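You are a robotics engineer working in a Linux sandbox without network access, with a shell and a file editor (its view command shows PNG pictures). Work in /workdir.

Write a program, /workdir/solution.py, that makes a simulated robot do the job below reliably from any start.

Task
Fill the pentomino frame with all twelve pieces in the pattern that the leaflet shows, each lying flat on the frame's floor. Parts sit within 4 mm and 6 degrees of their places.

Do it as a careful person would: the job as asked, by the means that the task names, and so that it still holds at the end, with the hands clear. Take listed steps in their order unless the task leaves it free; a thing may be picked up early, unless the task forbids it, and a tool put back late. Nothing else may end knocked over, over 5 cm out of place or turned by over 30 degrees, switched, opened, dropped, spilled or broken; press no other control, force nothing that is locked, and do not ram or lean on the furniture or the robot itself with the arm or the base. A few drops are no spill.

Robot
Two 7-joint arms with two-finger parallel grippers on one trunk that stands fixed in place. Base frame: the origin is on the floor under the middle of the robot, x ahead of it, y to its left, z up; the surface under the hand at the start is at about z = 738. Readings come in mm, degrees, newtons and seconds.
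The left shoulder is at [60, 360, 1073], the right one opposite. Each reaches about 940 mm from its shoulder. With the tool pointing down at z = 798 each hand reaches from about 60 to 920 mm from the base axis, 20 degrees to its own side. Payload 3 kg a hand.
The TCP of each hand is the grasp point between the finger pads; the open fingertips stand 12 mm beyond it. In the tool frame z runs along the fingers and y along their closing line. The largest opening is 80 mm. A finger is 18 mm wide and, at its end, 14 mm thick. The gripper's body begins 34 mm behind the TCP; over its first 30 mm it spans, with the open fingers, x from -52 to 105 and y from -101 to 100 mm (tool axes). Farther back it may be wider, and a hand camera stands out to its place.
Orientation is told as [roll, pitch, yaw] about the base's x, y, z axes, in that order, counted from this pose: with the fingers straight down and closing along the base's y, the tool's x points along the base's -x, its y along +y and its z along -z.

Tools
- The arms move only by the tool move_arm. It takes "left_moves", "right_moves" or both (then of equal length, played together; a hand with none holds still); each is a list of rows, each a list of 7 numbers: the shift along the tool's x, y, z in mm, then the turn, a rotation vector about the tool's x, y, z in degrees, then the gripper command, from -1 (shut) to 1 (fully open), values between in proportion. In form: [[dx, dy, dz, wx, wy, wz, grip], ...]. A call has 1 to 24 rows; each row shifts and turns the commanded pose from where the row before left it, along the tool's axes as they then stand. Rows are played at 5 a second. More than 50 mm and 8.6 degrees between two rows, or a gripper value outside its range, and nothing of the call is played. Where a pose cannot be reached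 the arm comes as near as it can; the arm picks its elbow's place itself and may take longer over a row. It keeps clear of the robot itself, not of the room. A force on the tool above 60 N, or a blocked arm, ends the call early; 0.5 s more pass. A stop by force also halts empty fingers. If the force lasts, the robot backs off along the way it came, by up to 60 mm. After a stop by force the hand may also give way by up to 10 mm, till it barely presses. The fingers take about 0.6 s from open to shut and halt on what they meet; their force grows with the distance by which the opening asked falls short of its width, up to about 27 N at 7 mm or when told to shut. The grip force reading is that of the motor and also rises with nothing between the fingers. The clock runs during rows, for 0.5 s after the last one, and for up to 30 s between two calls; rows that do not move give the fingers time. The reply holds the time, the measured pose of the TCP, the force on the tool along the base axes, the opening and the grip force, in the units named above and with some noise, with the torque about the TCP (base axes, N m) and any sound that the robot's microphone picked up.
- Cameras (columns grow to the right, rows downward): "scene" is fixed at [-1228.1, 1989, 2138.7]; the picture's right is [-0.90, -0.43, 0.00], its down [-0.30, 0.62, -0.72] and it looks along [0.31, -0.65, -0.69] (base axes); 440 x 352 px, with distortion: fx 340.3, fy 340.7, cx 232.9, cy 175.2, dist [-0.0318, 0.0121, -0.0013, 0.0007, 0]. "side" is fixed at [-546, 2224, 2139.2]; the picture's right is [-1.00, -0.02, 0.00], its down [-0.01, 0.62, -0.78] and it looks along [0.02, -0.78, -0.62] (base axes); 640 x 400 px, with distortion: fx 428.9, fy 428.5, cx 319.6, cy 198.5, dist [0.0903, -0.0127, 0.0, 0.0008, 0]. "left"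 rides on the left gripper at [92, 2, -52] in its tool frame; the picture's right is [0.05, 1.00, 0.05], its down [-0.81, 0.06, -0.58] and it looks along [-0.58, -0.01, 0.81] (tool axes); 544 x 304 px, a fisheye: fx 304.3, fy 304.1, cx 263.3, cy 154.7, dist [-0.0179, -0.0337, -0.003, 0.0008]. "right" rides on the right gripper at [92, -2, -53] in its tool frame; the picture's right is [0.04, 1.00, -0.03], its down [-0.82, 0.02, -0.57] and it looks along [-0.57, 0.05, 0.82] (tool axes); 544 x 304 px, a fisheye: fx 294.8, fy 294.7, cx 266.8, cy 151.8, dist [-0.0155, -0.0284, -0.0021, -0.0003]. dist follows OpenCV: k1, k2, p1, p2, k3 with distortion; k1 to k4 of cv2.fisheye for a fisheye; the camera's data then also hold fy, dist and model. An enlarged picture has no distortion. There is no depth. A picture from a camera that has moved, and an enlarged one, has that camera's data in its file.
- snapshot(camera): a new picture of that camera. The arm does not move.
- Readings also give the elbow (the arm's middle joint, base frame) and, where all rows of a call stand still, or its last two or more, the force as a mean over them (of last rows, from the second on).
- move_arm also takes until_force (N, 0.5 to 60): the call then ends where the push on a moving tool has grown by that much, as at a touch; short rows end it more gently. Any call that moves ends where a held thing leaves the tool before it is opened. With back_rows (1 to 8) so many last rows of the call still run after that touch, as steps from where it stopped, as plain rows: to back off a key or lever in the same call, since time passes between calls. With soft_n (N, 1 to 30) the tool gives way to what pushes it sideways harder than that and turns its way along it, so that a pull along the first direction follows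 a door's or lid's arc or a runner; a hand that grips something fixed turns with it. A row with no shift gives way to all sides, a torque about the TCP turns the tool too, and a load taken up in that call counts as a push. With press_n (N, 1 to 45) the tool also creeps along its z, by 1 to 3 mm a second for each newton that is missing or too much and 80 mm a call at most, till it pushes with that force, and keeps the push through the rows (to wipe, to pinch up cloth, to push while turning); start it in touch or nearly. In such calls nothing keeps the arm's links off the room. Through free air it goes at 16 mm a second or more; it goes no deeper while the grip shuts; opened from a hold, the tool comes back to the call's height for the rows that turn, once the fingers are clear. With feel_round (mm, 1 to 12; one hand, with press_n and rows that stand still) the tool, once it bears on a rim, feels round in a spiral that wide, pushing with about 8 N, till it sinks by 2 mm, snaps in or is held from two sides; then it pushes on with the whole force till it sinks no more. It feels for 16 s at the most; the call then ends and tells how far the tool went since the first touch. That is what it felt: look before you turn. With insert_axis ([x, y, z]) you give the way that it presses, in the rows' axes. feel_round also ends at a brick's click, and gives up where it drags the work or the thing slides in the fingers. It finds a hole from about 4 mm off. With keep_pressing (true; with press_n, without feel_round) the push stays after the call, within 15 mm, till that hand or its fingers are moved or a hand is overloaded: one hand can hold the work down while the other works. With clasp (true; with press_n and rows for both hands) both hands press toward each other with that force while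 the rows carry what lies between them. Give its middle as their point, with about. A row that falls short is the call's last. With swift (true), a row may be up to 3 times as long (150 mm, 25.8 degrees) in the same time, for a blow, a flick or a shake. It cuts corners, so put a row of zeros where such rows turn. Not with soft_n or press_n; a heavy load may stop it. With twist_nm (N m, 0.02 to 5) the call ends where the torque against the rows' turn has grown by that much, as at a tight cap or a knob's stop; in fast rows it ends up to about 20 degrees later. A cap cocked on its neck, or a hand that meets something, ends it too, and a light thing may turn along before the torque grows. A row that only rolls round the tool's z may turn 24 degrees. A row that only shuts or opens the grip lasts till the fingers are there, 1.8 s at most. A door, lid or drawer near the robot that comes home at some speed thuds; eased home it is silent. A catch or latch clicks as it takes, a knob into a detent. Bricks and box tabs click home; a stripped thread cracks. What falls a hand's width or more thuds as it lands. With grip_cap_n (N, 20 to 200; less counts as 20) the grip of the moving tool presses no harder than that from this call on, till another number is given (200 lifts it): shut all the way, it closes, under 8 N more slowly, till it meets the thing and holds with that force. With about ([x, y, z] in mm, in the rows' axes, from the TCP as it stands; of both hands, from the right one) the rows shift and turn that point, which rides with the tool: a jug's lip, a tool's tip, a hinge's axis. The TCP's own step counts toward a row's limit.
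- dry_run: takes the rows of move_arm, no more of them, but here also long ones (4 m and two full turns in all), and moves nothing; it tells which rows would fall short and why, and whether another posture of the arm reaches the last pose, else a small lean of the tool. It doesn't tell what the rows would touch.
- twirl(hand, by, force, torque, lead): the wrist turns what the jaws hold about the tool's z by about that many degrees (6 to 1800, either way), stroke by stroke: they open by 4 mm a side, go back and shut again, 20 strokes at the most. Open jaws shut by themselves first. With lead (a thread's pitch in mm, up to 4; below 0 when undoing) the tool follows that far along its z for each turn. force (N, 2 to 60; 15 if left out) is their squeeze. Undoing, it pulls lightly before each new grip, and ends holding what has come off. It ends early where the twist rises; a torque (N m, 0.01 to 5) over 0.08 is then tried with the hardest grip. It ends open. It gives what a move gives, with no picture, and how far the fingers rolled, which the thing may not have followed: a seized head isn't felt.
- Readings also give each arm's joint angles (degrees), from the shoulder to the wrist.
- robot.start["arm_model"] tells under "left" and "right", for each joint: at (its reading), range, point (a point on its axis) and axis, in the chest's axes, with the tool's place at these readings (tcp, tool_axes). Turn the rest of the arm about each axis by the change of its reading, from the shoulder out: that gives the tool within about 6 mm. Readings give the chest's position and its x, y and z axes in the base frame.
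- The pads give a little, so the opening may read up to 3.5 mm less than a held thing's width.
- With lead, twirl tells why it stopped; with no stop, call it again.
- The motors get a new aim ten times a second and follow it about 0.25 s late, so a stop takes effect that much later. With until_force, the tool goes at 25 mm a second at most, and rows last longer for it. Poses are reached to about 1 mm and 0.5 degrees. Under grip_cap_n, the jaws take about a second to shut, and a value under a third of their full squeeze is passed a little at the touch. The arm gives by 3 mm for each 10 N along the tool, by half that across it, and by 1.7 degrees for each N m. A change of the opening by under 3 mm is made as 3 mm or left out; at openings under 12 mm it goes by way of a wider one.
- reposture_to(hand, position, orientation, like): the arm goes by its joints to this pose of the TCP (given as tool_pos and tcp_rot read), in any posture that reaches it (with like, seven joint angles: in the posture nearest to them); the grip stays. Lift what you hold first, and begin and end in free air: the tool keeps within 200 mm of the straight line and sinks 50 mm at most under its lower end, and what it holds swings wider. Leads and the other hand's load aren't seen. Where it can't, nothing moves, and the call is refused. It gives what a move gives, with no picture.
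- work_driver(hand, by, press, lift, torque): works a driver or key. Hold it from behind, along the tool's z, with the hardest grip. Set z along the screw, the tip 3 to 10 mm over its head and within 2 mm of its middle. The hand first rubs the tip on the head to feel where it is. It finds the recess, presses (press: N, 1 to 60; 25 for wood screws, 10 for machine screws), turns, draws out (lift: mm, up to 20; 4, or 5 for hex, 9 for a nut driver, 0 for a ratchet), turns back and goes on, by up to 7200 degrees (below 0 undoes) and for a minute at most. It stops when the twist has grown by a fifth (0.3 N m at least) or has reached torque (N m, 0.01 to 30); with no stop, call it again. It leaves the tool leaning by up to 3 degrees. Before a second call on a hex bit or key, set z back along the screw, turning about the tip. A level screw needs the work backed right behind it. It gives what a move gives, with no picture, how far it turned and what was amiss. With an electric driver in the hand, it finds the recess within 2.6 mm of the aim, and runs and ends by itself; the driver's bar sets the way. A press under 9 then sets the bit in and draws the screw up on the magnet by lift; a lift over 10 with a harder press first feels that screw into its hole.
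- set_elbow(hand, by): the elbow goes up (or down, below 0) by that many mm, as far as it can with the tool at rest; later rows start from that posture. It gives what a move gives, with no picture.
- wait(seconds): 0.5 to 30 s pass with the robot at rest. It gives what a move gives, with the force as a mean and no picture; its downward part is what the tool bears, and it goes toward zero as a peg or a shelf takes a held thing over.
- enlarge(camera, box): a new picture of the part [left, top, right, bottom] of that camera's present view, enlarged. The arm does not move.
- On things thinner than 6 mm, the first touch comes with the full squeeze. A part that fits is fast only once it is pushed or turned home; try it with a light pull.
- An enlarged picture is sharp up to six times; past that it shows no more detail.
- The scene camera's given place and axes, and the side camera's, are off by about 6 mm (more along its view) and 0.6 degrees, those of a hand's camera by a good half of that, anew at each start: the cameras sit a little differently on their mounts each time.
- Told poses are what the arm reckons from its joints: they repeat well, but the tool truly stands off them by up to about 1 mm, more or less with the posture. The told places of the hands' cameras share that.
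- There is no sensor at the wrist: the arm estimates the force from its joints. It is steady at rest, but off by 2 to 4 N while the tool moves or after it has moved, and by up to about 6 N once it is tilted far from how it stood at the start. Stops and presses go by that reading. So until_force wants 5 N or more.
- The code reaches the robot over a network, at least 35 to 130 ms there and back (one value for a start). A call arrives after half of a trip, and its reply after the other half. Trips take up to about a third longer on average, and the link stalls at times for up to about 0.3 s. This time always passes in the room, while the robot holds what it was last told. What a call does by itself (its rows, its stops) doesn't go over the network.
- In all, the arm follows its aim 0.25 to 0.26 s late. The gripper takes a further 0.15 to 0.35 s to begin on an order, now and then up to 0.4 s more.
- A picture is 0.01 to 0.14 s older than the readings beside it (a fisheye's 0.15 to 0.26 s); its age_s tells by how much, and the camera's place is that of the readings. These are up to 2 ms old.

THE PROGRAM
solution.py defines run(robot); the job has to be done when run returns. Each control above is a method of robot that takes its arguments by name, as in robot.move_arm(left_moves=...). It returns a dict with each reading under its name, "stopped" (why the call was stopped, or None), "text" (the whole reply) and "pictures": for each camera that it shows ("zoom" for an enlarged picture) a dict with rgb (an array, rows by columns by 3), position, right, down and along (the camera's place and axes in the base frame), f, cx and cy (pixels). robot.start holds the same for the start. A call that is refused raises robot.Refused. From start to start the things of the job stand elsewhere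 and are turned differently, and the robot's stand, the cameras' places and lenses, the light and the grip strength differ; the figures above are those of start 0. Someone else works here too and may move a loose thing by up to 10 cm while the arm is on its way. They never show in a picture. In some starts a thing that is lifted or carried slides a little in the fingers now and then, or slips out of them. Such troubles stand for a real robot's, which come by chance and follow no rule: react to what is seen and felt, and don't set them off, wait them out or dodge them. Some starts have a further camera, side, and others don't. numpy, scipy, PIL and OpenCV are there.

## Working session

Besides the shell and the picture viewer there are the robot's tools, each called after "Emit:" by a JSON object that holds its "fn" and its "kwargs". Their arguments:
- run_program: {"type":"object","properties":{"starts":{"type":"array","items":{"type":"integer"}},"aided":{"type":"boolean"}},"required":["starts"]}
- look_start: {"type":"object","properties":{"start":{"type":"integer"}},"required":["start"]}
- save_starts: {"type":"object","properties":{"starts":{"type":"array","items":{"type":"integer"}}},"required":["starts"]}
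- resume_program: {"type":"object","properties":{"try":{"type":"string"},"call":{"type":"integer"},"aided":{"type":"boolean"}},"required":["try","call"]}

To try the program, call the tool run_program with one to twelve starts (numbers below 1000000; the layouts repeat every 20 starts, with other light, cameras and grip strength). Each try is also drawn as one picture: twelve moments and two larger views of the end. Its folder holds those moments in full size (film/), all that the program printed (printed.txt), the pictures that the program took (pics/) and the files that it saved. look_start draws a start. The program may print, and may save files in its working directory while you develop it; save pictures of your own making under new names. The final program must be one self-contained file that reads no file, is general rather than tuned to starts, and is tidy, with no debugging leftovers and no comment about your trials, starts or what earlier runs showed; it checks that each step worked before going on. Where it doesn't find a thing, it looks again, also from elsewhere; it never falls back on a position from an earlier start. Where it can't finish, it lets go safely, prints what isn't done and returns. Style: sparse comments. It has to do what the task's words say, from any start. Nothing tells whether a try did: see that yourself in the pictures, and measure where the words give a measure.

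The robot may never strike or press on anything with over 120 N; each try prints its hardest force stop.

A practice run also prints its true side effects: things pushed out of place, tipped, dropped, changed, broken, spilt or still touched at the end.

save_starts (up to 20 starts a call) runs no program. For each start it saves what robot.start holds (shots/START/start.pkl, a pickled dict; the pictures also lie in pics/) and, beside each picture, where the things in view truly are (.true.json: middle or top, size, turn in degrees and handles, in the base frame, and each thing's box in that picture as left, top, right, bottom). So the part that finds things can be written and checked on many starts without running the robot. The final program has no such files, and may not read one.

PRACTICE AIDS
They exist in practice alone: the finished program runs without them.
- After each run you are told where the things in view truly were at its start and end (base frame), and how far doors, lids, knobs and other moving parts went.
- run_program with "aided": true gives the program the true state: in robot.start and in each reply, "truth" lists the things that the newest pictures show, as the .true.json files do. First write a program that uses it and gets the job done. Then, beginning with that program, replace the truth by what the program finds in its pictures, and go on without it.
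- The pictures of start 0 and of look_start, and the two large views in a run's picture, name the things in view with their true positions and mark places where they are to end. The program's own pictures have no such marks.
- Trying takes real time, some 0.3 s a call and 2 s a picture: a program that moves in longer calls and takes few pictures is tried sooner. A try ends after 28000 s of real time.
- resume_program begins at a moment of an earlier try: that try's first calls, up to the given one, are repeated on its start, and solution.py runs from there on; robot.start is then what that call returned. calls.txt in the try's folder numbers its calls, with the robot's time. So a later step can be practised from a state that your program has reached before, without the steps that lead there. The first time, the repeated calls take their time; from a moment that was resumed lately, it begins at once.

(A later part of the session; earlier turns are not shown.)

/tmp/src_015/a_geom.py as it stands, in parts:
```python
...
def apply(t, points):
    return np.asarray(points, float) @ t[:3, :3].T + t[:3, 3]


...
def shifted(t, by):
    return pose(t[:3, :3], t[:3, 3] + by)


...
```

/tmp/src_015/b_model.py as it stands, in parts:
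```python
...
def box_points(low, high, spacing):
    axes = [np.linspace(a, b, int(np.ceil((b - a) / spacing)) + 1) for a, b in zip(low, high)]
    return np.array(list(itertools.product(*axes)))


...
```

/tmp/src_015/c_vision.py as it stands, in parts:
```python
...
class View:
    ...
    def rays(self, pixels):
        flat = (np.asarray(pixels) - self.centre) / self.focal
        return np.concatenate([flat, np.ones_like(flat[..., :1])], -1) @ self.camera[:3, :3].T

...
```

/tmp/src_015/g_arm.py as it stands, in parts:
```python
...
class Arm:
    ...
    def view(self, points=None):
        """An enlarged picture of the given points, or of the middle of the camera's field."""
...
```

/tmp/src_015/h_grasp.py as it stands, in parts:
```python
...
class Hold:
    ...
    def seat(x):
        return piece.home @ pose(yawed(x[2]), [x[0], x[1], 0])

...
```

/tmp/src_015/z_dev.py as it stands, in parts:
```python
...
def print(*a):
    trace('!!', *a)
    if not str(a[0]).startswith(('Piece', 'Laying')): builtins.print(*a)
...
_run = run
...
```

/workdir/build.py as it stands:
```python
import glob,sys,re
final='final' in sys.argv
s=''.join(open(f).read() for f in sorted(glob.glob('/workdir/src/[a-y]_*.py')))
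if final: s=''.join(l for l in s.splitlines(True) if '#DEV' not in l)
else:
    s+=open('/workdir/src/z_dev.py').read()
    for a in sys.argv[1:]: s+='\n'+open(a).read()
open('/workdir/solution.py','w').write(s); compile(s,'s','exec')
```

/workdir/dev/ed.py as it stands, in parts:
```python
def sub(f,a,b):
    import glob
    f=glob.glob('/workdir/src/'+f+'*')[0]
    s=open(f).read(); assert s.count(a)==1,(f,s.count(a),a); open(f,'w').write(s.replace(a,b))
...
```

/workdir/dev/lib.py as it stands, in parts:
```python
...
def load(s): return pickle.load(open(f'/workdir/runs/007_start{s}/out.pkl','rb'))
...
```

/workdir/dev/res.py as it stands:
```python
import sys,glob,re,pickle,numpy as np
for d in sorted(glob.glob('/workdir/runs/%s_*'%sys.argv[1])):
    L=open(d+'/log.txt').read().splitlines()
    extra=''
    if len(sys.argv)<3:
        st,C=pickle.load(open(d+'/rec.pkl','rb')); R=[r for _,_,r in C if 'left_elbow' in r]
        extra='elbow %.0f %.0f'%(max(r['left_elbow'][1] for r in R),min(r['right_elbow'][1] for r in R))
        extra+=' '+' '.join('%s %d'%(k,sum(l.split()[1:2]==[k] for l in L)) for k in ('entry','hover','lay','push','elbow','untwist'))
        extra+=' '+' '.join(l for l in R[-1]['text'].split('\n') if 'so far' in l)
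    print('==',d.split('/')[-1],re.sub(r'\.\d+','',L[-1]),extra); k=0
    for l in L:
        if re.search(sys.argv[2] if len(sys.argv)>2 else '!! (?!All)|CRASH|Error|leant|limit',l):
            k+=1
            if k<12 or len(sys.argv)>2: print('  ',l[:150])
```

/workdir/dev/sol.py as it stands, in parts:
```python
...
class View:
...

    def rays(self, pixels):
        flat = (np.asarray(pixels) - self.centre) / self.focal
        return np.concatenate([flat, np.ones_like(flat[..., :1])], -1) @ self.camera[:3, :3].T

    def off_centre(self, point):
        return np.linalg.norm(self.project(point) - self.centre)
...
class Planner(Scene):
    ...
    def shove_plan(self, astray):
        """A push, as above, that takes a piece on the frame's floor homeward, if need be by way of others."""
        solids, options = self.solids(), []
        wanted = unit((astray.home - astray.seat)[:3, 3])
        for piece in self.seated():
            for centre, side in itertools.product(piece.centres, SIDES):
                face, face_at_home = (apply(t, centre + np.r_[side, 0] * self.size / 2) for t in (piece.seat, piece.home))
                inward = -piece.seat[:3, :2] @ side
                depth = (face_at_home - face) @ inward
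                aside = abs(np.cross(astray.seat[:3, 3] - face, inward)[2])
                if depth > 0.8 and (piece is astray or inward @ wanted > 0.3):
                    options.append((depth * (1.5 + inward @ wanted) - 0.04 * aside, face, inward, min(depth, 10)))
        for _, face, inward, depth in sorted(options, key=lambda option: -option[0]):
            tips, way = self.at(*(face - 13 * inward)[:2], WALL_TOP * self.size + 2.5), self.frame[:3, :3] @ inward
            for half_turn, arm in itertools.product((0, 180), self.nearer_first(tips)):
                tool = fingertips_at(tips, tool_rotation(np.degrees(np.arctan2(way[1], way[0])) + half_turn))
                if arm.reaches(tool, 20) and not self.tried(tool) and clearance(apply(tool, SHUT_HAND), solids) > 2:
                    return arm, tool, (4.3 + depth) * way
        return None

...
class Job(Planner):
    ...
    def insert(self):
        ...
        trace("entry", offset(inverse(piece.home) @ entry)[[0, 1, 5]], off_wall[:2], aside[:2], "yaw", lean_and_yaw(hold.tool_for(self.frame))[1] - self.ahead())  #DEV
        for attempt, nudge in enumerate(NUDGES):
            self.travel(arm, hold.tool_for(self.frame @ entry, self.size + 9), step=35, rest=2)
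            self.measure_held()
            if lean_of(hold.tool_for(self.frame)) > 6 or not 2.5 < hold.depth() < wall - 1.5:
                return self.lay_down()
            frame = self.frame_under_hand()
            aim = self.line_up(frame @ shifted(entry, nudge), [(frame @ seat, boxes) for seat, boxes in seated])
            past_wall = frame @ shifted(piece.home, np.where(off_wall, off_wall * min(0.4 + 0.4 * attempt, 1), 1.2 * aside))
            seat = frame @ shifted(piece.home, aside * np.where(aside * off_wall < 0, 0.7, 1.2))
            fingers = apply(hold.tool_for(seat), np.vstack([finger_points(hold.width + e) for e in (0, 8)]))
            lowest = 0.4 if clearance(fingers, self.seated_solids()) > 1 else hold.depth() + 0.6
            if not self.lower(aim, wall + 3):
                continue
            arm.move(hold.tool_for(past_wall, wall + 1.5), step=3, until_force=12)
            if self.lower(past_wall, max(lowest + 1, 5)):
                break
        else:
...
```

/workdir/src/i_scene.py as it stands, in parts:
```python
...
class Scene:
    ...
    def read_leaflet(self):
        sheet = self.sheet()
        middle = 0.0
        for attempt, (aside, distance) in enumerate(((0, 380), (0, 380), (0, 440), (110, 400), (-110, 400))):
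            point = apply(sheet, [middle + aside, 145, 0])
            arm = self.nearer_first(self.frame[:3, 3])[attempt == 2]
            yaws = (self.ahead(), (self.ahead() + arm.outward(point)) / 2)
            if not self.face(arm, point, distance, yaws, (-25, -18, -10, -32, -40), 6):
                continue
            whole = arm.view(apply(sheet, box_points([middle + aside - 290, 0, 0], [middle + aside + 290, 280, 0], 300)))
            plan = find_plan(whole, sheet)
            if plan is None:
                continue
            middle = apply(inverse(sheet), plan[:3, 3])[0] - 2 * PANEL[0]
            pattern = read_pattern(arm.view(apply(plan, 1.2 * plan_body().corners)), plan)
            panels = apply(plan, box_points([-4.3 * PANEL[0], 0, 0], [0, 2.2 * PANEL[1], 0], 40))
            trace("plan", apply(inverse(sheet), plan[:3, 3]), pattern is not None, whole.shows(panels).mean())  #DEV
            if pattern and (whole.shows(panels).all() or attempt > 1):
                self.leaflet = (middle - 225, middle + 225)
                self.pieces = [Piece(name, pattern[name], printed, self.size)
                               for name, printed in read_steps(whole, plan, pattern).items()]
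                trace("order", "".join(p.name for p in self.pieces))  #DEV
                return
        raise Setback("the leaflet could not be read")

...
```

```bash
cd /workdir/runs && python3 - <<'E'
import pickle
st,C=pickle.load(open('013_start3014/rec.pkl','rb'))
for i in range(145,152):
    n,k,r=C[i]
    print(i+1,n,{a:(b if not isinstance(b,list) or len(b)<3 else (len(b),b[0])) for a,b in k.items()}, {a:r.get(a) for a in ('t','left_tool_pos','left_force','left_torque','left_width','left_grasp_force','left_elbow','left_joint angles')})
E
python3 - <<'E'
import pickle,glob,numpy as np
for d in sorted(glob.glob('/workdir/runs/01[35]_*')):
    st,C=pickle.load(open(d+'/rec.pkl','rb'))
    F=sorted([(round(float(np.linalg.norm(r[h+'_force'])),1),i+1,h[0]) for i,(n,k,r) in enumerate(C) for h in ('left','right') if h+'_force' in r],reverse=True)[:4]
    print(d[-13:],F)
E
```

```text
146 move_arm {'left_moves': (10, [0.0049, 0.0021, 4.9967, 0.0037, 0.0019, -0.0028, 0.3809]), 'until_force': 10} {'t': 219.1, 'left_tool_pos': [575.8, 303.7, 795.1], 'left_force': [-1.8, 0.9, 0.4], 'left_torque': [-0.1, -0.17, 0.33], 'left_width': 55.5, 'left_grasp_force': 0.0, 'left_elbow': [266.1, 339.9, 1325.0], 'left_joint angles': [5.1, 24.8, 1.0, 132.7, -1.6, 22.4, -13.0]}
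147 enlarge {'camera': 'left', 'box': (4, 140)} {'t': None, 'left_tool_pos': None, 'left_force': None, 'left_torque': None, 'left_width': None, 'left_grasp_force': None, 'left_elbow': None, 'left_joint angles': None}
148 move_arm {'left_moves': (5, [-0.0168, -0.0204, 4.4106, 0.006, -0.0, -0.0044, 0.3809]), 'until_force': 10} {'t': 220.7, 'left_tool_pos': [576.2, 303.0, 774.9], 'left_force': [-1.4, 0.9, 1.7], 'left_torque': [-0.01, -0.21, 0.09], 'left_width': 55.5, 'left_grasp_force': 0.1, 'left_elbow': [279.9, 337.9, 1314.0], 'left_joint angles': [5.3, 27.9, 0.8, 131.9, -1.8, 19.9, -12.7]}
149 move_arm {'left_moves': [[0.0, 0.0, 0.0, 0.0, 0.0, 0.0, -1.0]]} {'t': 222.4, 'left_tool_pos': [576.1, 303.8, 775.1], 'left_force': [-1.2, -0.1, 3.0], 'left_torque': [0.2, -0.22, 0.11], 'left_width': 37.8, 'left_grasp_force': 55.3, 'left_elbow': [279.9, 339.0, 1314.0], 'left_joint angles': [5.3, 27.9, 0.8, 131.8, -1.7, 20.2, -12.6]}
150 move_arm {'left_moves': [[0.0, 0.0, 0.0, 0.0, 0.0, 0.0, -1.0]]} {'t': 223.0, 'left_tool_pos': [576.1, 304.3, 774.4], 'left_force': [-1.1, 0.0, -0.3], 'left_torque': [-0.16, -0.37, -0.13], 'left_width': 37.8, 'left_grasp_force': 55.0, 'left_elbow': [280.0, 336.9, 1312.8], 'left_joint angles': [5.9, 28.0, 0.2, 131.9, -2.3, 19.9, -12.0]}
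151 move_arm {'left_moves': (3, [0.0, 0.1527, -12.4991, -0.0, 0.0, -0.0, -1.0])} {'t': 224.1, 'left_tool_pos': [576.3, 304.4, 799.7], 'left_force': [-2.6, -0.8, 0.3], 'left_torque': [0.03, -0.16, 0.21], 'left_width': 37.8, 'left_grasp_force': 55.0, 'left_elbow': [263.3, 338.9, 1328.1], 'left_joint angles': [5.6, 24.1, 0.5, 132.9, -2.1, 22.8, -12.3]}
152 enlarge {'camera': 'left', 'box': (4, 114)} {'t': None, 'left_tool_pos': None, 'left_force': None, 'left_torque': None, 'left_width': None, 'left_grasp_force': None, 'left_elbow': None, 'left_joint angles': None}
013_start1002 [(6.3, 353, 'l'), (5.0, 385, 'r'), (3.8, 403, 'l'), (3.8, 120, 'l')]
013_start3003 [(5.6, 309, 'l'), (4.1, 381, 'r'), (3.2, 409, 'r'), (3.2, 408, 'r')]
013_start3006 [(3.1, 203, 'l'), (3.0, 456, 'r'), (3.0, 73, 'l'), (2.9, 135, 'l')]
013_start3007 [(3.4, 179, 'r'), (3.0, 418, 'l'), (3.0, 53, 'r'), (2.9, 322, 'l')]
013_start3008 [(3.6, 258, 'r'), (2.8, 446, 'r'), (2.8, 443, 'r'), (2.8, 308, 'r')]
013_start3009 [(4.3, 317, 'r'), (4.3, 262, 'r'), (3.9, 574, 'r'), (3.9, 72, 'r')]
013_start3010 [(3.7, 335, 'l'), (3.5, 382, 'r'), (3.1, 426, 'l'), (3.1, 339, 'l')]
013_start3014 [(5.0, 369, 'r'), (4.8, 314, 'l'), (4.5, 298, 'l'), (4.2, 177, 'l')]
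013_start3016 [(5.7, 31, 'l'), (4.4, 19, 'r'), (3.6, 253, 'r'), (3.4, 17, 'r')]
013_start3019 [(6.4, 127, 'l'), (6.2, 16, 'r'), (5.7, 126, 'l'), (5.1, 441, 'r')]
015_start5000 [(4.6, 344, 'r'), (4.5, 356, 'r'), (4.4, 12, 'r'), (4.3, 38, 'r')]
015_start5001 [(3.4, 386, 'r'), (3.4, 131, 'r'), (3.2, 342, 'r'), (3.1, 79, 'r')]
015_start5004 [(4.3, 232, 'r'), (3.1, 204, 'r'), (3.1, 203, 'r'), (3.0, 382, 'r')]
015_start5005 [(4.8, 19, 'r'), (4.6, 360, 'r'), (4.6, 358, 'r'), (4.5, 359, 'r')]
015_start5011 [(3.9, 382, 'l'), (3.7, 402, 'l'), (3.7, 256, 'l'), (3.6, 199, 'r')]
015_start5012 [(4.3, 259, 'r'), (4.0, 258, 'r'), (3.7, 157, 'l'), (3.7, 113, 'r')]
015_start5013 [(5.1, 302, 'l'), (5.0, 303, 'l'), (5.0, 301, 'l'), (5.0, 300, 'l')]
015_start5015 [(4.8, 331, 'r'), (4.7, 330, 'r'), (4.1, 40, 'r'), (4.0, 449, 'r')]
015_start5017 [(4.0, 337, 'l'), (3.8, 438, 'l'), (3.8, 437, 'l'), (3.7, 336, 'l')]
015_start5018 [(5.4, 157, 'r'), (5.0, 158, 'r'), (4.5, 178, 'l'), (4.4, 316, 'r')]
015_start5022 [(5.5, 71, 'r'), (3.4, 336, 'r'), (3.4, 2, 'r'), (3.3, 263, 'r')]
015_start5029 [(6.1, 105, 'l'), (4.9, 484, 'l'), (4.4, 110, 'l'), (4.1, 416, 'l')]
```

```bash
cd /workdir/dev && cat ed.py && python3 - <<'E'
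from ed import *
sub('c','''    def rays(self, pixels):
        flat = (np.asarray(pixels) - self.centre) / self.focal
        return np.concatenate([flat, np.ones_like(flat[..., :1])], -1) @ self.camera[:3, :3].T

''','')
sub('i','''            whole = arm.view(apply(sheet, box_points([middle + aside - 290, 0, 0], [middle + aside + 290, 280, 0], 300)))
''','''            whole = arm.view(apply(sheet, box_points([-290, 0, 0], [290, 280, 0], 300) + [middle + aside, 0, 0]))
''')
sub('j','''                face, face_at_home = (apply(t, centre + np.r_[side, 0] * self.size / 2) for t in (piece.seat, piece.home))
                inward = -piece.seat[:3, :2] @ side
                depth = (face_at_home - face) @ inward
''','''                on_piece = centre + np.r_[side, 0] * self.size / 2
                face, inward = apply(piece.seat, on_piece), -piece.seat[:3, :2] @ side
                depth = (apply(piece.home, on_piece) - face) @ inward
''')
sub('k','''            past_wall = frame @ shifted(piece.home, np.where(off_wall, off_wall * min(0.4 + 0.4 * attempt, 1), 1.2 * aside))
''','''            margin = min(0.4 + 0.4 * attempt, 1)
            past_wall = frame @ shifted(piece.home, np.where(off_wall, margin * off_wall, 1.2 * aside))
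''')
E
cat > probe_drop.py <<'E'

def _test(robot):
    rng = np.random.default_rng(int(robot.start['left_tool_pos'][0] * 10 + robot.start['right_tool_pos'][1] * 1000) % 100000)
    real = robot.move_arm
    st = dict(left=80, right=80, n=0, frame=None)
    class R:
        start = robot.start; Refused = robot.Refused
        def __getattr__(s, name): return getattr(robot, name)
        def move_arm(s, **k):
            key = [a for a in k if a.endswith('_moves')][0]; hand = key[:-6]; rows = k[key]
            length = sum(np.linalg.norm(r[:3]) for r in rows)
            if rows[0][6] == -1 and st[hand + 'shut'] if hand + 'shut' in st else False:
                if st[hand] > 10 and st['n'] < 7 and length > 3 and rng.random() < (0.22 if length > 60 else 0.04):
                    st['n'] += 1
                    cut = int(np.ceil(len(rows) * rng.random() ** 0.45))
                    real(**{**k, key: rows[:cut]})
                    g = min(1, 2 * (st[hand] + 7) / 80 - 1)
                    real(**{key: [[0, 0, 0, 0, 0, 0, g]] + [[*r[:6], g] for r in rows[cut:cut + 1]]})
                    r = dict(real(**{key: [[0, 0, 0, 0, 0, 0, -1]]}))
                    r['stopped'] = 'FAKE slip at row %d of %d, length %.0f' % (cut, len(rows), length)
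                    st[hand] = r[hand + '_width']
                    return r
            r = real(**k)
            st[hand] = r[hand + '_width']; st[hand + 'shut'] = rows[0][6] == -1
            return r
    _run(R())
E
cd .. && python3 build.py dev/probe_drop.py
```

```text
def sub(f,a,b):
    import glob
    f=glob.glob('/workdir/src/'+f+'*')[0]
    s=open(f).read(); assert s.count(a)==1,(f,s.count(a),a); open(f,'w').write(s.replace(a,b))
def between(f,a,b,new):
    import glob
    f=glob.glob('/workdir/src/'+f+'*')[0]
    s=open(f).read(); i=s.index(a); j=s.index(b,i+1) if b else len(s); open(f,'w').write(s[:i]+new+s[j:])
```

Emit:
{"fn": "run_program", "kwargs": {"starts": [6002,6003,6006,6007,6008,6010,6014,6016,6019,6009], "aided": true}}

```text
start 6002: the program ran to its end; ended at 872 s after 599 calls; force stops 0; side effects: none; picture: runs/016_start6002/film.png
truly, at the start (base frame, mm): blue pentomino middle [748.0, -181.0, 767.0], turned 109.0 degrees; yellow pentomino middle [792.0, -274.0, 767.0], turned 174.0 degrees; green pentomino middle [776.0, 273.0, 767.0], turned -135.0 degrees; red pentomino middle [499.0, -229.0, 754.0], turned 51.0 degrees; cream pentomino middle [607.0, -316.0, 767.0], turned -178.0 degrees; purple pentomino middle [703.0, 162.0, 767.0], turned -163.0 degrees; black pentomino middle [861.0, -41.0, 767.0], turned -168.0 degrees; pink pentomino middle [632.0, -457.0, 763.0], turned -178.0 degrees; orange pentomino middle [833.0, 126.0, 767.0], turned 68.0 degrees; teal pentomino middle [796.0, -46.0, 767.0], turned -179.0 degrees; brown pentomino middle [499.0, 42.0, 754.0], turned -148.0 degrees; beige pentomino middle [564.0, 115.0, 767.0], turned 110.0 degrees; pentomino frame middle [632.0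, -40.0, 768.0], turned -97.0 degrees; pentomino board middle [703.0, -48.0, 755.0], turned -97.0 degrees; orange t-shirt middle [737.0, 486.0, 788.0], its own corners (two of the hem, then the upper outer ends) [[673.0, 473.0, 750.0], [732.0, 504.0, 749.0], [835.0, 470.0, 749.0], [749.0, 438.0, 749.0]], the middle of its top edge [778.0, 467.0, 788.0], 16% lying open
truly, at the end (base frame, mm): blue pentomino middle [613.0, 40.0, 778.0], turned -97.0 degrees; yellow pentomino middle [610.0, 12.0, 778.0], turned -97.0 degrees; green pentomino middle [606.0, -26.0, 778.0], turned 83.0 degrees; red pentomino middle [602.0, -64.0, 778.0], turned -97.0 degrees; cream pentomino middle [588.0, -92.0, 778.0], turned -97.0 degrees; purple pentomino middle [618.0, -86.0, 778.0], turned -96.0 degrees; black pentomino middle [632.0, -126.0, 778.0], turned -97.0 degrees; pink pentomino middle [646.0, -11.0, 778.0], turned -97.0 degrees; orange pentomino middle [659.0, 15.0, 778.0], turned -97.0 degrees; teal pentomino middle [660.0, -52.0, 778.0], turned -97.0 degrees; brown pentomino middle [677.0, 13.0, 778.0], turned -97.0 degrees; beige pentomino middle [665.0, -91.0, 778.0], turned -97.0 degrees
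All twelve pieces are in place.

start 6003: the program ran to its end; ended at 801 s after 555 calls; force stops 0; side effects: none; picture: runs/016_start6003/film.png
truly, at the start (base frame, mm): blue pentomino middle [765.0, -268.0, 772.0], turned -7.0 degrees; yellow pentomino middle [647.0, -379.0, 772.0], turned -122.0 degrees; green pentomino middle [504.0, -506.0, 772.0], turned 169.0 degrees; red pentomino middle [807.0, -40.0, 772.0], turned 50.0 degrees; cream pentomino middle [574.0, -530.0, 772.0], turned 130.0 degrees; purple pentomino middle [789.0, -355.0, 772.0], turned -98.0 degrees; black pentomino middle [773.0, -129.0, 772.0], turned 77.0 degrees; pink pentomino middle [670.0, 39.0, 772.0], turned 141.0 degrees; orange pentomino middle [670.0, 206.0, 772.0], turned -75.0 degrees; teal pentomino middle [748.0, -527.0, 772.0], turned 179.0 degrees; brown pentomino middle [490.0, -67.0, 758.0], turned -146.0 degrees; beige pentomino middle [810.0, 102.0, 772.0], turned -89.0 degrees; pentomino frame middle [616.0, -157.0, 773.0], turned -98.0 degrees; pentomino board middle [689.0, -167.0, 759.0], turned -98.0 degrees; orange t-shirt middle [732.0, 373.0, 797.0], its own corners (two of the hem, then the upper outer ends) [[669.0, 355.0, 754.0], [728.0, 384.0, 753.0], [829.0, 349.0, 753.0], [749.0, 312.0, 753.0]], the middle of its top edge [764.0, 359.0, 809.0], 15% lying open; pentomino leaflet middle [968.0, -205.0, 881.0], turned -98.0 degrees
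truly, at the end (base frame, mm): blue pentomino middle [597.0, -74.0, 783.0], turned -98.0 degrees; yellow pentomino middle [593.0, -103.0, 783.0], turned -7.0 degrees; green pentomino middle [589.0, -142.0, 783.0], turned -97.0 degrees; red pentomino middle [584.0, -181.0, 783.0], turned -97.0 degrees; cream pentomino middle [570.0, -210.0, 783.0], turned -99.0 degrees; purple pentomino middle [601.0, -204.0, 783.0], turned -98.0 degrees; black pentomino middle [615.0, -246.0, 783.0], turned -97.0 degrees; pink pentomino middle [630.0, -128.0, 783.0], turned -98.0 degrees; orange pentomino middle [645.0, -101.0, 783.0], turned -98.0 degrees; teal pentomino middle [645.0, -170.0, 783.0], turned -98.0 degrees; brown pentomino middle [664.0, -104.0, 783.0], turned -98.0 degrees; beige pentomino middle [650.0, -211.0, 783.0], turned -98.0 degrees
All twelve pieces are in place.

start 6006: the program ran to its end; ended at 867 s after 610 calls; force stops 0; side effects: none; picture: runs/016_start6006/film.png
truly, at the start (base frame, mm): blue pentomino middle [775.0, -210.0, 771.0], turned -106.0 degrees; yellow pentomino middle [637.0, -357.0, 771.0], turned 158.0 degrees; green pentomino middle [709.0, 63.0, 771.0], turned 107.0 degrees; red pentomino middle [465.0, -354.0, 765.0], turned -19.0 degrees; cream pentomino middle [514.0, -496.0, 771.0], turned -4.0 degrees; purple pentomino middle [767.0, -492.0, 771.0], turned 43.0 degrees; black pentomino middle [755.0, -116.0, 771.0], turned -31.0 degrees; pink pentomino middle [789.0, 14.0, 771.0], turned -8.0 degrees; orange pentomino middle [798.0, 108.0, 771.0], turned -80.0 degrees; teal pentomino middle [755.0, -368.0, 771.0], turned -14.0 degrees; brown pentomino middle [682.0, 233.0, 771.0],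 turned -92.0 degrees; beige pentomino middle [590.0, 234.0, 771.0], turned -23.0 degrees; pentomino frame middle [605.0, -147.0, 772.0], turned -96.0 degrees; pentomino board middle [678.0, -155.0, 759.0], turned -96.0 degrees; pentomino leaflet middle [959.0, -171.0, 880.0], turned -96.0 degrees
truly, at the end (base frame, mm): blue pentomino middle [586.0, -66.0, 783.0], turned -97.0 degrees; yellow pentomino middle [582.0, -95.0, 783.0], turned 173.0 degrees; green pentomino middle [578.0, -133.0, 783.0], turned 84.0 degrees; red pentomino middle [574.0, -172.0, 783.0], turned -96.0 degrees; cream pentomino middle [560.0, -202.0, 783.0], turned -96.0 degrees; purple pentomino middle [591.0, -195.0, 783.0], turned -96.0 degrees; black pentomino middle [605.0, -235.0, 783.0], turned -96.0 degrees; pink pentomino middle [618.0, -119.0, 783.0], turned -97.0 degrees; orange pentomino middle [632.0, -91.0, 783.0], turned -97.0 degrees; teal pentomino middle [634.0, -160.0, 783.0], turned -96.0 degrees; brown pentomino middle [651.0, -94.0, 783.0], turned -96.0 degrees; beige pentomino middle [639.0, -200.0, 783.0], turned -96.0 degrees
All twelve pieces are in place.

start 6007: the program ran to its end; ended at 864 s after 558 calls; force stops 0; side effects: none; picture: runs/016_start6007/film.png
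truly, at the start (base frame, mm): blue pentomino middle [564.0, 185.0, 766.0], turned 91.0 degrees; yellow pentomino middle [629.0, -144.0, 766.0], turned -76.0 degrees; green pentomino middle [764.0, 228.0, 766.0], turned -11.0 degrees; red pentomino middle [486.0, -279.0, 761.0], turned -43.0 degrees; cream pentomino middle [481.0, -146.0, 761.0], turned 28.0 degrees; purple pentomino middle [742.0, -231.0, 766.0], turned -37.0 degrees; black pentomino middle [790.0, 99.0, 766.0], turned 57.0 degrees; pink pentomino middle [738.0, -150.0, 766.0], turned -43.0 degrees; orange pentomino middle [721.0, 403.0, 766.0], turned 79.0 degrees; teal pentomino middle [645.0, 201.0, 766.0], turned 154.0 degrees; brown pentomino middle [450.0, 346.0, 760.0], turned 132.0 degrees; beige pentomino middle [709.0, -13.0, 766.0], turned 102.0 degrees; pentomino frame middle [589.0, 27.0, 767.0], turned -88.0 degrees; pentomino board middle [662.0, 30.0, 754.0], turned -88.0 degrees; orange t-shirt middle [613.0, 567.0, 791.0], its own corners (two of the hem, then the upper outer ends) [[555.0, 541.0, 748.0], [608.0, 580.0, 748.0], [714.0, 562.0, 747.0], [631.0, 528.0, 747.0]], the middle of its top edge [647.0, 556.0, 805.0], 15% lying open; t-shirt box middle [622.0, 574.0, 772.0], turned -178.0 degrees
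truly, at the end (base frame, mm): blue pentomino middle [557.0, 105.0, 778.0], turned -88.0 degrees; yellow pentomino middle [558.0, 77.0, 778.0], turned -88.0 degrees; green pentomino middle [560.0, 38.0, 778.0], turned -88.0 degrees; red pentomino middle [562.0, -2.0, 778.0], turned -88.0 degrees; cream pentomino middle [552.0, -32.0, 778.0], turned -88.0 degrees; purple pentomino middle [582.0, -22.0, 778.0], turned -88.0 degrees; black pentomino middle [601.0, -60.0, 778.0], turned 92.0 degrees; pink pentomino middle [598.0, 58.0, 778.0], turned -88.0 degrees; orange pentomino middle [607.0, 87.0, 778.0], turned -88.0 degrees; teal pentomino middle [619.0, 20.0, 778.0], turned -88.0 degrees; brown pentomino middle [626.0, 88.0, 778.0], turned -88.0 degrees; beige pentomino middle [630.0, -20.0, 778.0], turned -88.0 degrees
All twelve pieces are in place.

start 6008: the program ran to its end; ended at 818 s after 547 calls; force stops 0; side effects: none; picture: runs/016_start6008/film.png
truly, at the start (base frame, mm): blue pentomino middle [519.0, 204.0, 766.0], turned -129.0 degrees; yellow pentomino middle [654.0, 73.0, 766.0], turned 87.0 degrees; green pentomino middle [610.0, -310.0, 766.0], turned 156.0 degrees; red pentomino middle [755.0, 111.0, 766.0], turned 108.0 degrees; cream pentomino middle [686.0, -470.0, 766.0], turned -37.0 degrees; purple pentomino middle [821.0, -390.0, 766.0], turned 57.0 degrees; black pentomino middle [739.0, -46.0, 766.0], turned -6.0 degrees; pink pentomino middle [683.0, -251.0, 766.0], turned -143.0 degrees; orange pentomino middle [575.0, 287.0, 766.0], turned -34.0 degrees; teal pentomino middle [750.0, -173.0, 766.0], turned -89.0 degrees; brown pentomino middle [514.0, 112.0, 766.0], turned 163.0 degrees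; beige pentomino middle [816.0, -106.0, 766.0], turned 158.0 degrees; pentomino frame middle [626.0, -90.0, 767.0], turned -86.0 degrees; orange t-shirt middle [628.0, 451.0, 792.0], its own corners (two of the hem, then the upper outer ends) [[570.0, 422.0, 748.0], [621.0, 463.0, 748.0], [729.0, 449.0, 748.0], [661.0, 399.0, 747.0]], the middle of its top edge [662.0, 441.0, 805.0], 15% lying open; t-shirt box middle [636.0, 457.0, 771.0], turned -176.0 degrees; pentomino board middle [698.0, -85.0, 754.0], turned -86.0 degrees
truly, at the end (base frame, mm): blue pentomino middle [592.0, -15.0, 778.0], turned -86.0 degrees; yellow pentomino middle [594.0, -43.0, 778.0], turned 94.0 degrees; green pentomino middle [598.0, -82.0, 778.0], turned 94.0 degrees; red pentomino middle [599.0, -120.0, 778.0], turned -86.0 degrees; cream pentomino middle [592.0, -151.0, 778.0], turned -86.0 degrees; purple pentomino middle [621.0, -139.0, 778.0], turned -86.0 degrees; black pentomino middle [642.0, -176.0, 778.0], turned -86.0 degrees; pink pentomino middle [634.0, -60.0, 778.0], turned -86.0 degrees; orange pentomino middle [642.0, -30.0, 778.0], turned -86.0 degrees; teal pentomino middle [656.0, -96.0, 778.0], turned -86.0 degrees; brown pentomino middle [661.0, -29.0, 778.0], turned -86.0 degrees; beige pentomino middle [669.0, -135.0, 778.0], turned -86.0 degrees
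All twelve pieces are in place.

start 6010: the program ran to its end; ended at 734 s after 498 calls; force stops 0; side effects: none; picture: runs/016_start6010/film.png
truly, at the start (base frame, mm): blue pentomino middle [478.0, 158.0, 749.0], turned 128.0 degrees; yellow pentomino middle [715.0, -241.0, 755.0], turned 111.0 degrees; green pentomino middle [787.0, 290.0, 755.0], turned -57.0 degrees; red pentomino middle [550.0, -274.0, 755.0], turned -47.0 degrees; cream pentomino middle [528.0, -97.0, 755.0], turned 110.0 degrees; purple pentomino middle [705.0, -71.0, 755.0], turned -147.0 degrees; black pentomino middle [743.0, 156.0, 755.0], turned 128.0 degrees; pink pentomino middle [830.0, -104.0, 755.0], turned -164.0 degrees; orange pentomino middle [725.0, 470.0, 755.0], turned -108.0 degrees; teal pentomino middle [636.0, 294.0, 755.0], turned -173.0 degrees; brown pentomino middle [477.0, 448.0, 755.0], turned 176.0 degrees; beige pentomino middle [778.0, 61.0, 755.0], turned 118.0 degrees; pentomino frame middle [604.0, 106.0, 756.0], turned -85.0 degrees; pentomino board middle [678.0, 113.0, 743.0], turned -85.0 degrees
truly, at the end (base frame, mm): blue pentomino middle [568.0, 183.0, 767.0], turned -85.0 degrees; yellow pentomino middle [571.0, 154.0, 767.0], turned -85.0 degrees; green pentomino middle [575.0, 115.0, 767.0], turned -85.0 degrees; red pentomino middle [578.0, 76.0, 767.0], turned -85.0 degrees; cream pentomino middle [571.0, 45.0, 767.0], turned -85.0 degrees; purple pentomino middle [600.0, 57.0, 767.0], turned -85.0 degrees; black pentomino middle [622.0, 19.0, 767.0], turned -85.0 degrees; pink pentomino middle [612.0, 138.0, 767.0], turned -85.0 degrees; orange pentomino middle [619.0, 167.0, 767.0], turned -85.0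 degrees; teal pentomino middle [636.0, 99.0, 767.0], turned -85.0 degrees; brown pentomino middle [638.0, 169.0, 767.0], turned -85.0 degrees; beige pentomino middle [649.0, 61.0, 767.0], turned -85.0 degrees
All twelve pieces are in place.

start 6014: the program ran to its end; ended at 998 s after 675 calls; force stops 0; side effects: none; picture: runs/016_start6014/film.png
truly, at the start (base frame, mm): blue pentomino middle [567.0, 233.0, 765.0], turned 107.0 degrees; yellow pentomino middle [645.0, -297.0, 770.0], turned 159.0 degrees; green pentomino middle [836.0, 47.0, 770.0], turned 51.0 degrees; red pentomino middle [479.0, -330.0, 756.0], turned -145.0 degrees; cream pentomino middle [771.0, 261.0, 770.0], turned -33.0 degrees; purple pentomino middle [788.0, -320.0, 770.0], turned 19.0 degrees; black pentomino middle [787.0, -85.0, 770.0], turned 81.0 degrees; pink pentomino middle [707.0, -447.0, 770.0], turned -80.0 degrees; orange pentomino middle [568.0, -426.0, 770.0], turned -170.0 degrees; teal pentomino middle [708.0, 61.0, 770.0], turned 5.0 degrees; brown pentomino middle [671.0, 286.0, 770.0], turned -83.0 degrees; beige pentomino middle [814.0, -150.0, 770.0], turned -35.0 degrees; pentomino frame middle [642.0, -86.0, 771.0], turned -98.0 degrees; pentomino board middle [716.0, -97.0, 758.0], turned -98.0 degrees
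truly, at the end (base frame, mm): blue pentomino middle [624.0, -2.0, 782.0], turned -98.0 degrees; yellow pentomino middle [621.0, -31.0, 782.0], turned 172.0 degrees; green pentomino middle [615.0, -70.0, 782.0], turned 82.0 degrees; red pentomino middle [610.0, -109.0, 782.0], turned -98.0 degrees; cream pentomino middle [596.0, -140.0, 782.0], turned -98.0 degrees; purple pentomino middle [626.0, -133.0, 782.0], turned -97.0 degrees; black pentomino middle [640.0, -176.0, 782.0], turned -98.0 degrees; pink pentomino middle [657.0, -56.0, 782.0], turned -98.0 degrees; orange pentomino middle [672.0, -29.0, 782.0], turned -98.0 degrees; teal pentomino middle [671.0, -99.0, 782.0], turned -99.0 degrees; brown pentomino middle [691.0, -32.0, 782.0], turned -98.0 degrees; beige pentomino middle [675.0, -139.0, 782.0], turned -98.0 degrees
All twelve pieces are in place.

start 6016: the program ran to its end; ended at 1137 s after 653 calls; force stops 0; side effects: none; picture: runs/016_start6016/film.png
truly, at the start (base frame, mm): blue pentomino middle [561.0, 186.0, 757.0], turned 126.0 degrees; yellow pentomino middle [691.0, -345.0, 757.0], turned -117.0 degrees; green pentomino middle [653.0, 408.0, 757.0], turned 73.0 degrees; red pentomino middle [498.0, -273.0, 743.0], turned -164.0 degrees; cream pentomino middle [626.0, -207.0, 757.0], turned 107.0 degrees; purple pentomino middle [827.0, 7.0, 757.0], turned 42.0 degrees; black pentomino middle [796.0, 136.0, 757.0], turned 171.0 degrees; pink pentomino middle [689.0, 224.0, 757.0], turned 106.0 degrees; orange pentomino middle [806.0, 243.0, 757.0], turned -154.0 degrees; teal pentomino middle [838.0, -191.0, 757.0], turned -42.0 degrees; brown pentomino middle [709.0, 322.0, 757.0], turned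 -60.0 degrees; beige pentomino middle [768.0, -75.0, 757.0], turned 28.0 degrees; pentomino frame middle [640.0, 22.0, 758.0], turned -92.0 degrees; pentomino board middle [715.0, 20.0, 744.0], turned -92.0 degrees
truly, at the end (base frame, mm): blue pentomino middle [613.0, 102.0, 769.0], turned -91.0 degrees; yellow pentomino middle [612.0, 73.0, 769.0], turned -91.0 degrees; green pentomino middle [612.0, 33.0, 769.0], turned -91.0 degrees; red pentomino middle [611.0, -7.0, 769.0], turned -91.0 degrees; cream pentomino middle [599.0, -36.0, 769.0], turned -91.0 degrees; purple pentomino middle [630.0, -28.0, 769.0], turned -91.0 degrees; black pentomino middle [649.0, -68.0, 769.0], turned -91.0 degrees; pink pentomino middle [652.0, 52.0, 769.0], turned -91.0 degrees; orange pentomino middle [663.0, 81.0, 769.0], turned -92.0 degrees; teal pentomino middle [671.0, 12.0, 769.0], turned -91.0 degrees; brown pentomino middle [682.0, 81.0, 769.0], turned -92.0 degrees; beige pentomino middle [679.0, -29.0, 769.0], turned -92.0 degrees
All twelve pieces are in place.

start 6019: the program ran to its end; ended at 732 s after 498 calls; force stops 0; side effects: none; picture: runs/016_start6019/film.png
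truly, at the start (base frame, mm): blue pentomino middle [561.0, 372.0, 760.0], turned -4.0 degrees; yellow pentomino middle [765.0, -336.0, 767.0], turned -18.0 degrees; green pentomino middle [654.0, -230.0, 767.0], turned -41.0 degrees; red pentomino middle [566.0, -343.0, 767.0], turned -121.0 degrees; cream pentomino middle [783.0, 352.0, 767.0], turned 158.0 degrees; purple pentomino middle [825.0, -144.0, 767.0], turned -91.0 degrees; black pentomino middle [823.0, 91.0, 767.0], turned 24.0 degrees; pink pentomino middle [718.0, 232.0, 767.0], turned 52.0 degrees; orange pentomino middle [832.0, 187.0, 767.0], turned -119.0 degrees; teal pentomino middle [711.0, -111.0, 767.0], turned 158.0 degrees; brown pentomino middle [541.0, 236.0, 761.0], turned 159.0 degrees; beige pentomino middle [763.0, 4.0, 767.0], turned 153.0 degrees; pentomino frame middle [648.0, 41.0, 768.0], turned -93.0 degrees; pentomino board middle [718.0, 37.0, 755.0], turned -93.0 degrees
truly, at the end (base frame, mm): blue pentomino middle [624.0, 118.0, 778.0], turned -93.0 degrees; yellow pentomino middle [622.0, 90.0, 778.0], turned 87.0 degrees; green pentomino middle [620.0, 52.0, 778.0], turned 87.0 degrees; red pentomino middle [618.0, 15.0, 778.0], turned -93.0 degrees; cream pentomino middle [607.0, -14.0, 778.0], turned -93.0 degrees; purple pentomino middle [636.0, -6.0, 778.0], turned -93.0 degrees; black pentomino middle [652.0, -44.0, 778.0], turned 87.0 degrees; pink pentomino middle [659.0, 69.0, 778.0], turned -93.0 degrees; orange pentomino middle [670.0, 97.0, 778.0], turned -93.0 degrees; teal pentomino middle [676.0, 30.0, 778.0], turned -93.0 degrees; brown pentomino middle [689.0, 95.0, 778.0], turned -93.0 degrees; beige pentomino middle [682.0, -8.0, 778.0],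 turned -92.0 degrees
All twelve pieces are in place.

start 6009: the program ran to its end; ended at 903 s after 610 calls; force stops 0; side effects: none; picture: runs/016_start6009/film.png
truly, at the start (base frame, mm): blue pentomino middle [741.0, 262.0, 756.0], turned -38.0 degrees; yellow pentomino middle [648.0, -445.0, 756.0], turned -68.0 degrees; green pentomino middle [489.0, -506.0, 756.0], turned 175.0 degrees; red pentomino middle [819.0, 237.0, 756.0], turned -60.0 degrees; cream pentomino middle [742.0, 53.0, 756.0], turned 15.0 degrees; purple pentomino middle [824.0, -17.0, 756.0], turned 135.0 degrees; black pentomino middle [755.0, -122.0, 756.0], turned -4.0 degrees; pink pentomino middle [654.0, -335.0, 756.0], turned 178.0 degrees; orange pentomino middle [541.0, 65.0, 742.0], turned 60.0 degrees; teal pentomino middle [822.0, -161.0, 756.0], turned 11.0 degrees; brown pentomino middle [572.0, -296.0, 756.0], turned 51.0 degrees; beige pentomino middle [722.0, -263.0, 756.0], turned 141.0 degrees; pentomino frame middle [629.0, -126.0, 757.0], turned -98.0 degrees; orange t-shirt middle [750.0, 400.0, 781.0], its own corners (two of the hem, then the upper outer ends) [[688.0, 385.0, 739.0], [747.0, 414.0, 738.0], [849.0, 377.0, 738.0], [768.0, 341.0, 738.0]], the middle of its top edge [783.0, 381.0, 795.0], 15% lying open; pentomino board middle [702.0, -137.0, 744.0], turned -98.0 degrees; t-shirt box middle [760.0, 406.0, 764.0], turned 172.0 degrees
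truly, at the end (base frame, mm): blue pentomino middle [612.0, -44.0, 768.0], turned -98.0 degrees; yellow pentomino middle [608.0, -73.0, 768.0], turned -98.0 degrees; green pentomino middle [602.0, -111.0, 768.0], turned -98.0 degrees; red pentomino middle [597.0, -150.0, 768.0], turned -98.0 degrees; cream pentomino middle [583.0, -179.0, 768.0], turned -98.0 degrees; purple pentomino middle [614.0, -173.0, 768.0], turned -98.0 degrees; black pentomino middle [627.0, -215.0, 768.0], turned -98.0 degrees; pink pentomino middle [644.0, -98.0, 768.0], turned -99.0 degrees; orange pentomino middle [659.0, -71.0, 768.0], turned -99.0 degrees; teal pentomino middle [658.0, -140.0, 768.0], turned -99.0 degrees; brown pentomino middle [678.0, -73.0, 768.0], turned -98.0 degrees; beige pentomino middle [662.0, -180.0, 768.0], turned -98.0 degrees
All twelve pieces are in place.
```

```bash
cd /workdir/dev && python3 res.py 016 '!! (?!All)|CRASH|Error|limit' | sed 's/the commanded pose is now the measured one//' | cut -c1-110
```

```text
== 016_start6002 599 end: real 787 cpu 60 sim 871 
   89 !! Piece N: FAKE slip at row 13 of 15, length 469
   153 !! Piece U: FAKE slip at row 2 of 3, length 8
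   290 !! Piece T: FAKE slip at row 4 of 15, length 124
   386 !! Piece P: it slipped in the fingers
   554 !! Piece Y: FAKE slip at row 3 of 3, length 25
== 016_start6003 555 end: real 715 cpu 63 sim 800 
   124 !! Piece U: FAKE slip at row 3 of 3, length 7
   194 !! Piece F: FAKE slip at row 20 of 24, length 145
   327 !! Piece P: FAKE slip at row 3 of 3, length 25
   430 !! Piece W: FAKE slip at row 11 of 16, length 306
   529 !! Piece Y: it slipped in the fingers
== 016_start6006 610 end: real 783 cpu 58 sim 867 
   68 !! Piece L: it is not where it was seen
   118 !! Piece N: FAKE slip at row 2 of 3, length 25
   222 !! Piece X: it slipped in the fingers
   250 !! Piece X: FAKE slip at row 3 of 5, length 11
   298 !! Piece F: it slipped in the fingers
   328 !! Piece F: FAKE slip at row 4 of 4, length 8
   360 !! Piece F: FAKE slip at row 2 of 4, length 10
== 016_start6007 558 end: real 818 cpu 105 sim 864 
   58 !! Piece L: FAKE slip at row 6 of 16, length 222
   74 !! Piece L: it is not where it was seen
   122 !! Piece L: FAKE slip at row 5 of 5, length 151
   188 !! Piece N: it slipped in the fingers
   286 !! Piece F: FAKE slip at row 8 of 12, length 271
   476 !! Piece W: it slipped in the fingers
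== 016_start6008 547 end: real 717 cpu 59 sim 818 
   60 !! Piece L: FAKE slip at row 12 of 19, length 217
   133 !! Piece N: FAKE slip at row 24 of 24, length 186
   190 !! Piece U: FAKE slip at row 3 of 4, length 8
   227 !! Piece X: FAKE slip at row 3 of 3, length 25
   350 !! Piece Z: it slipped in the fingers
   449 !! Piece W: FAKE slip at row 5 of 6, length 35
   521 !! Piece Y: it slipped in the fingers
== 016_start6009 610 end: real 919 cpu 75 sim 903 
   59 !! Piece L: FAKE slip at row 17 of 24, length 267
   165 !! Piece U: it slipped in the fingers
   291 !! Piece Z: FAKE slip at row 14 of 16, length 439
   328 !! Piece P: FAKE slip at row 16 of 21, length 138
   362 !! Piece P: it slipped in the fingers
   418 !! Piece V: FAKE slip at row 7 of 10, length 300
   478 !! Piece W: FAKE slip at row 10 of 12, length 163
   526 !! Piece I: it is not under the fingers
== 016_start6010 498 end: real 658 cpu 46 sim 734 
   59 !! Piece L: FAKE slip at row 15 of 18, length 352
   177 !! Piece X: FAKE slip at row 3 of 3, length 7
   258 !! Piece T: FAKE slip at row 12 of 16, length 217
   365 !! Piece V: it is not under the fingers
== 016_start6014 675 end: real 928 cpu 106 sim 997 
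   62 !! Piece L: FAKE slip at row 11 of 14, length 343
   169 !! Piece X: FAKE slip at row 8 of 15, length 283
   225 !! Piece F: FAKE slip at row 10 of 15, length 392
   286 !! Piece F: FAKE slip at row 3 of 5, length 27
   324 !! Piece F: FAKE slip at row 2 of 3, length 7
   396 !! Piece T: it slipped in the fingers
   467 !! Piece Z: FAKE slip at row 9 of 17, length 192
== 016_start6016 653 end: real 1133 cpu 218 sim 1136 
   59 !! Piece L: FAKE slip at row 6 of 12, length 283
   101 !! Piece L: FAKE slip at row 3 of 3, length 5
   117 !! Piece L: it is not under the fingers
   135 !! Piece L: stopped in row 5 (left hand): the force on the tool changed by as much as was asked; the co
   187 !! Piece L: FAKE slip at row 1 of 3, length 100
   272 !! Piece N: it slipped in the fingers
   383 !! Piece F: FAKE slip at row 23 of 24, length 182
== 016_start6019 498 end: real 645 cpu 43 sim 732 
   154 !! Piece X: it is not under the fingers
   184 !! Piece X: FAKE slip at row 17 of 19, length 377
   389 !! Piece W: FAKE slip at row 1 of 3, length 25
```

```bash
cd /workdir/runs && awk '$1>=59 && $1<=262' 016_start6016/log.txt | grep -v " found [^L]\|elbow" | cut -c1-150 | head -70; echo; awk '$1>=58 && $1<=125' 016_start6007/log.txt | grep -v " found [^L]\|elbow" | cut -c1-150 | head -30;  echo; awk '$1>=40 && $1<=90' 016_start6006/log.txt | grep -v " found [^L]\|elbow" | cut -c1-150 | head -30
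```

```text
59 !! Piece L: FAKE slip at row 6 of 12, length 283
69 found L 0.62 None
69 found L 0.93 (677 169 757) yaw -7 tilt 177
72 close L left 0.95 (677 168 757) yaw -7 tilt 179 blend 0.00
76 above 0.98 90.00 [-0.14 -1.42 -0.19 0.74 -0.14 0.41]
79 pick L left -0.94 w 19.24 lean 0.97
81 held 0.99 77.00 [-1.35 -0.20 -1.03 0.03 -1.50 0.35] swing -1.50
81 lay (600 302 757) yaw -32 tilt 180 lean 2.00
88 close L left 0.98 (601 303 756) yaw -32 tilt 179 blend 0.00
92 above 0.98 78.50 [0.46 0.29 -0.19 -0.05 -0.33 -0.21]
95 pick L left -0.34 w 19.24 lean 43.37
97 held 0.99 41.00 [-0.43 -0.14 -0.11 0.20 1.91 -0.28] swing 1.91
97 lay (598 299 788) yaw -89 tilt 98 lean 40.00
101 !! Piece L: FAKE slip at row 3 of 3, length 5
111 found L 0.62 None
111 found L 0.93 (611 260 757) yaw -75 tilt 178
114 close L left 0.99 (612 260 757) yaw -76 tilt 179 blend 0.00
117 above 0.26 78.50 [-0.03 0.77 -0.23 -0.02 -0.02 -0.06]
117 !! Piece L: it is not under the fingers
127 found L 0.62 None
127 found L 0.93 (647 319 758) yaw -77 tilt 178
130 close L left 0.96 (648 319 757) yaw -77 tilt 179 blend 0.00
134 above 0.98 78.50 [-0.32 -0.15 0.14 0.06 -0.10 -0.09]
135 !! Piece L: stopped in row 5 (left hand): the force on the tool changed by as much as was asked; the commanded pose now lies on the row's line, as
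146 found L 0.93 (648 320 757) yaw -77 tilt 179
149 close L left 0.95 (648 320 757) yaw -77 tilt 179 blend 0.00
153 above 0.96 79.50 [-0.30 0.66 0.64 0.09 -0.38 -0.14]
156 pick L left -0.94 w 19.24 lean 43.07
158 held 0.94 45.50 [-2.32 0.57 3.59 0.33 2.42 -0.43] swing 2.42
158 lay (598 300 787) yaw -84 tilt 94 lean 44.00
174 close L right 0.82 (598 306 786) yaw 91 tilt 89 blend 0.00
176 above 0.92 79.50 [0.24 0.08 0.61 -0.16 0.09 0.07]
179 pick L right -0.94 w 19.24 lean 42.91
181 held 0.99 70.50 [-0.46 -0.65 -1.08 0.08 -0.01 -0.02] swing -0.08
181 lay (744 -213 759) yaw 89 tilt 2 lean 44.00
187 !! Piece L: FAKE slip at row 1 of 3, length 100
199 found L 0.64 (664 101 774) yaw 124 tilt 7
199 found L 0.75 (664 100 774) yaw 125 tilt 7
202 found L 0.75 (664 100 774) yaw 125 tilt 7
202 found L 0.75 (664 100 774) yaw 125 tilt 7
204 found L 0.75 (664 100 774) yaw 125 tilt 7
204 found L 0.75 (664 100 774) yaw 125 tilt 7
221 found L 0.75 (663 98 777) yaw 126 tilt 18
221 found L 0.75 (663 98 777) yaw 126 tilt 18
224 close L left 0.87 (665 99 775) yaw 125 tilt 13 blend 0.01
228 above 0.93 81.25 [0.50 0.03 -0.28 0.02 0.84 -0.46]
231 pick L right -1.24 w 19.24 lean 12.54
233 held 0.86 49.50 [0.85 -0.56 4.04 0.05 2.71 0.13] swing 2.71
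233 entry [0.00 0.00 0.00] [1.00 -1.00] [0.00 0.00] yaw 90.13
235 held 0.90 48.50 [0.25 -0.12 -0.36 0.00 -2.43 0.11] swing -2.43
236 hover 0.98 105.68 [0.03 1.00 0.12 -0.00 -0.00 -0.09]
237 lineup 0 room 10.00 gap 10.00 [-0.17 0.35 0.04] depth 2.66
238 lower 12.92 [-0.36 0.05 0.30 0.04]
240 lower 5 [-0.35 -0.04 -0.58 0.04]
242 held 0.84 49.50 [0.29 -0.13 -0.73 -0.00 1.53 0.01] swing 1.53
242 home [1.15 -0.10 1.11 0.15 -1.61 0.03]
247 touch 0.23
252 reg 0.99 [-0.19 0.68 0.19 -0.07 0.05 -0.05]
252   seat L 0.93 [1.17 -2.00 -1.37]
255 close N left 0.95 (806 242 757) yaw -154 tilt 0 blend 0.00
257 above 0.98 95.00 [-0.15 0.00 0.18 0.06 -0.09 -0.13]
260 pick N left -0.98 w 39.08 lean 0.00
262 held 0.97 79.00 [0.16 -0.09 -0.04 0.11 -0.15 0.15] swing -0.19
262 entry [2.52 -4.28 -0.08] [1.00 -0.00] [0.00 1.00] yaw -89.85

58 !! Piece L: FAKE slip at row 6 of 16, length 222
72 found L 0.62 None
72 found L 0.89 (440 322 779) yaw -86 tilt 87
74 close L right 0.46 (448 317 766) yaw 94 tilt 27 blend 0.08
74 !! Piece L: it is not where it was seen
85 found L 0.69 (440 322 780) yaw -82 tilt 89
85 found L 0.71 (443 303 777) yaw -79 tilt 94
88 found L 0.71 (443 303 777) yaw -79 tilt 94
88 found L 0.71 (443 303 777) yaw -79 tilt 94
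105 found L 0.71 (443 303 777) yaw -79 tilt 94
105 found L 0.88 (440 316 762) yaw 103 tilt 90
107 close L right 0.98 (441 315 761) yaw 102 tilt 90 blend 0.00
110 above 0.95 96.00 [0.49 -0.44 0.10 0.30 -0.28 -0.14]
113 pick L right -0.53 w 18.93 lean 32.32
115 held 0.98 69.00 [-0.23 0.05 -0.53 -0.07 0.36 -0.09] swing 0.91
115 lay (545 -200 768) yaw 122 tilt 6 lean 52.00
122 !! Piece L: FAKE slip at row 5 of 5, length 151

47 found L 0.90 (681 233 771) yaw -93 tilt 0
50 close L left 0.94 (682 233 771) yaw -92 tilt 0 blend 0.00
53 above 0.94 78.25 [0.02 -0.05 -0.02 0.16 -0.41 0.23]
56 pick L left -0.85 w 18.85 lean 0.00
58 held 0.98 31.50 [-0.93 -0.44 0.56 -0.05 1.11 -0.05] swing 1.11
58 lay (575 74 772) yaw 114 tilt 1 lean 2.00
68 close L right 0.45 (589 38 769) yaw 28 tilt 60 blend 0.11
68 !! Piece L: it is not where it was seen
79 found L 0.99 (604 28 771) yaw 115 tilt 0
81 close L right 0.96 (604 27 771) yaw 115 tilt 0 blend 0.00
83 above 0.99 82.50 [-0.25 -0.00 -0.24 -0.10 0.07 0.25]
86 pick L right -1.05 w 18.85 lean 0.00
88 held 0.99 48.50 [-0.21 0.25 0.68 -0.05 -0.29 -0.07] swing -0.44
88 entry [0.00 0.00 0.00] [1.00 -1.00] [0.00 0.00] yaw 89.93
90 held 0.99 48.50 [-0.01 0.02 -0.07 0.01 -0.12 0.03] swing -0.16
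```

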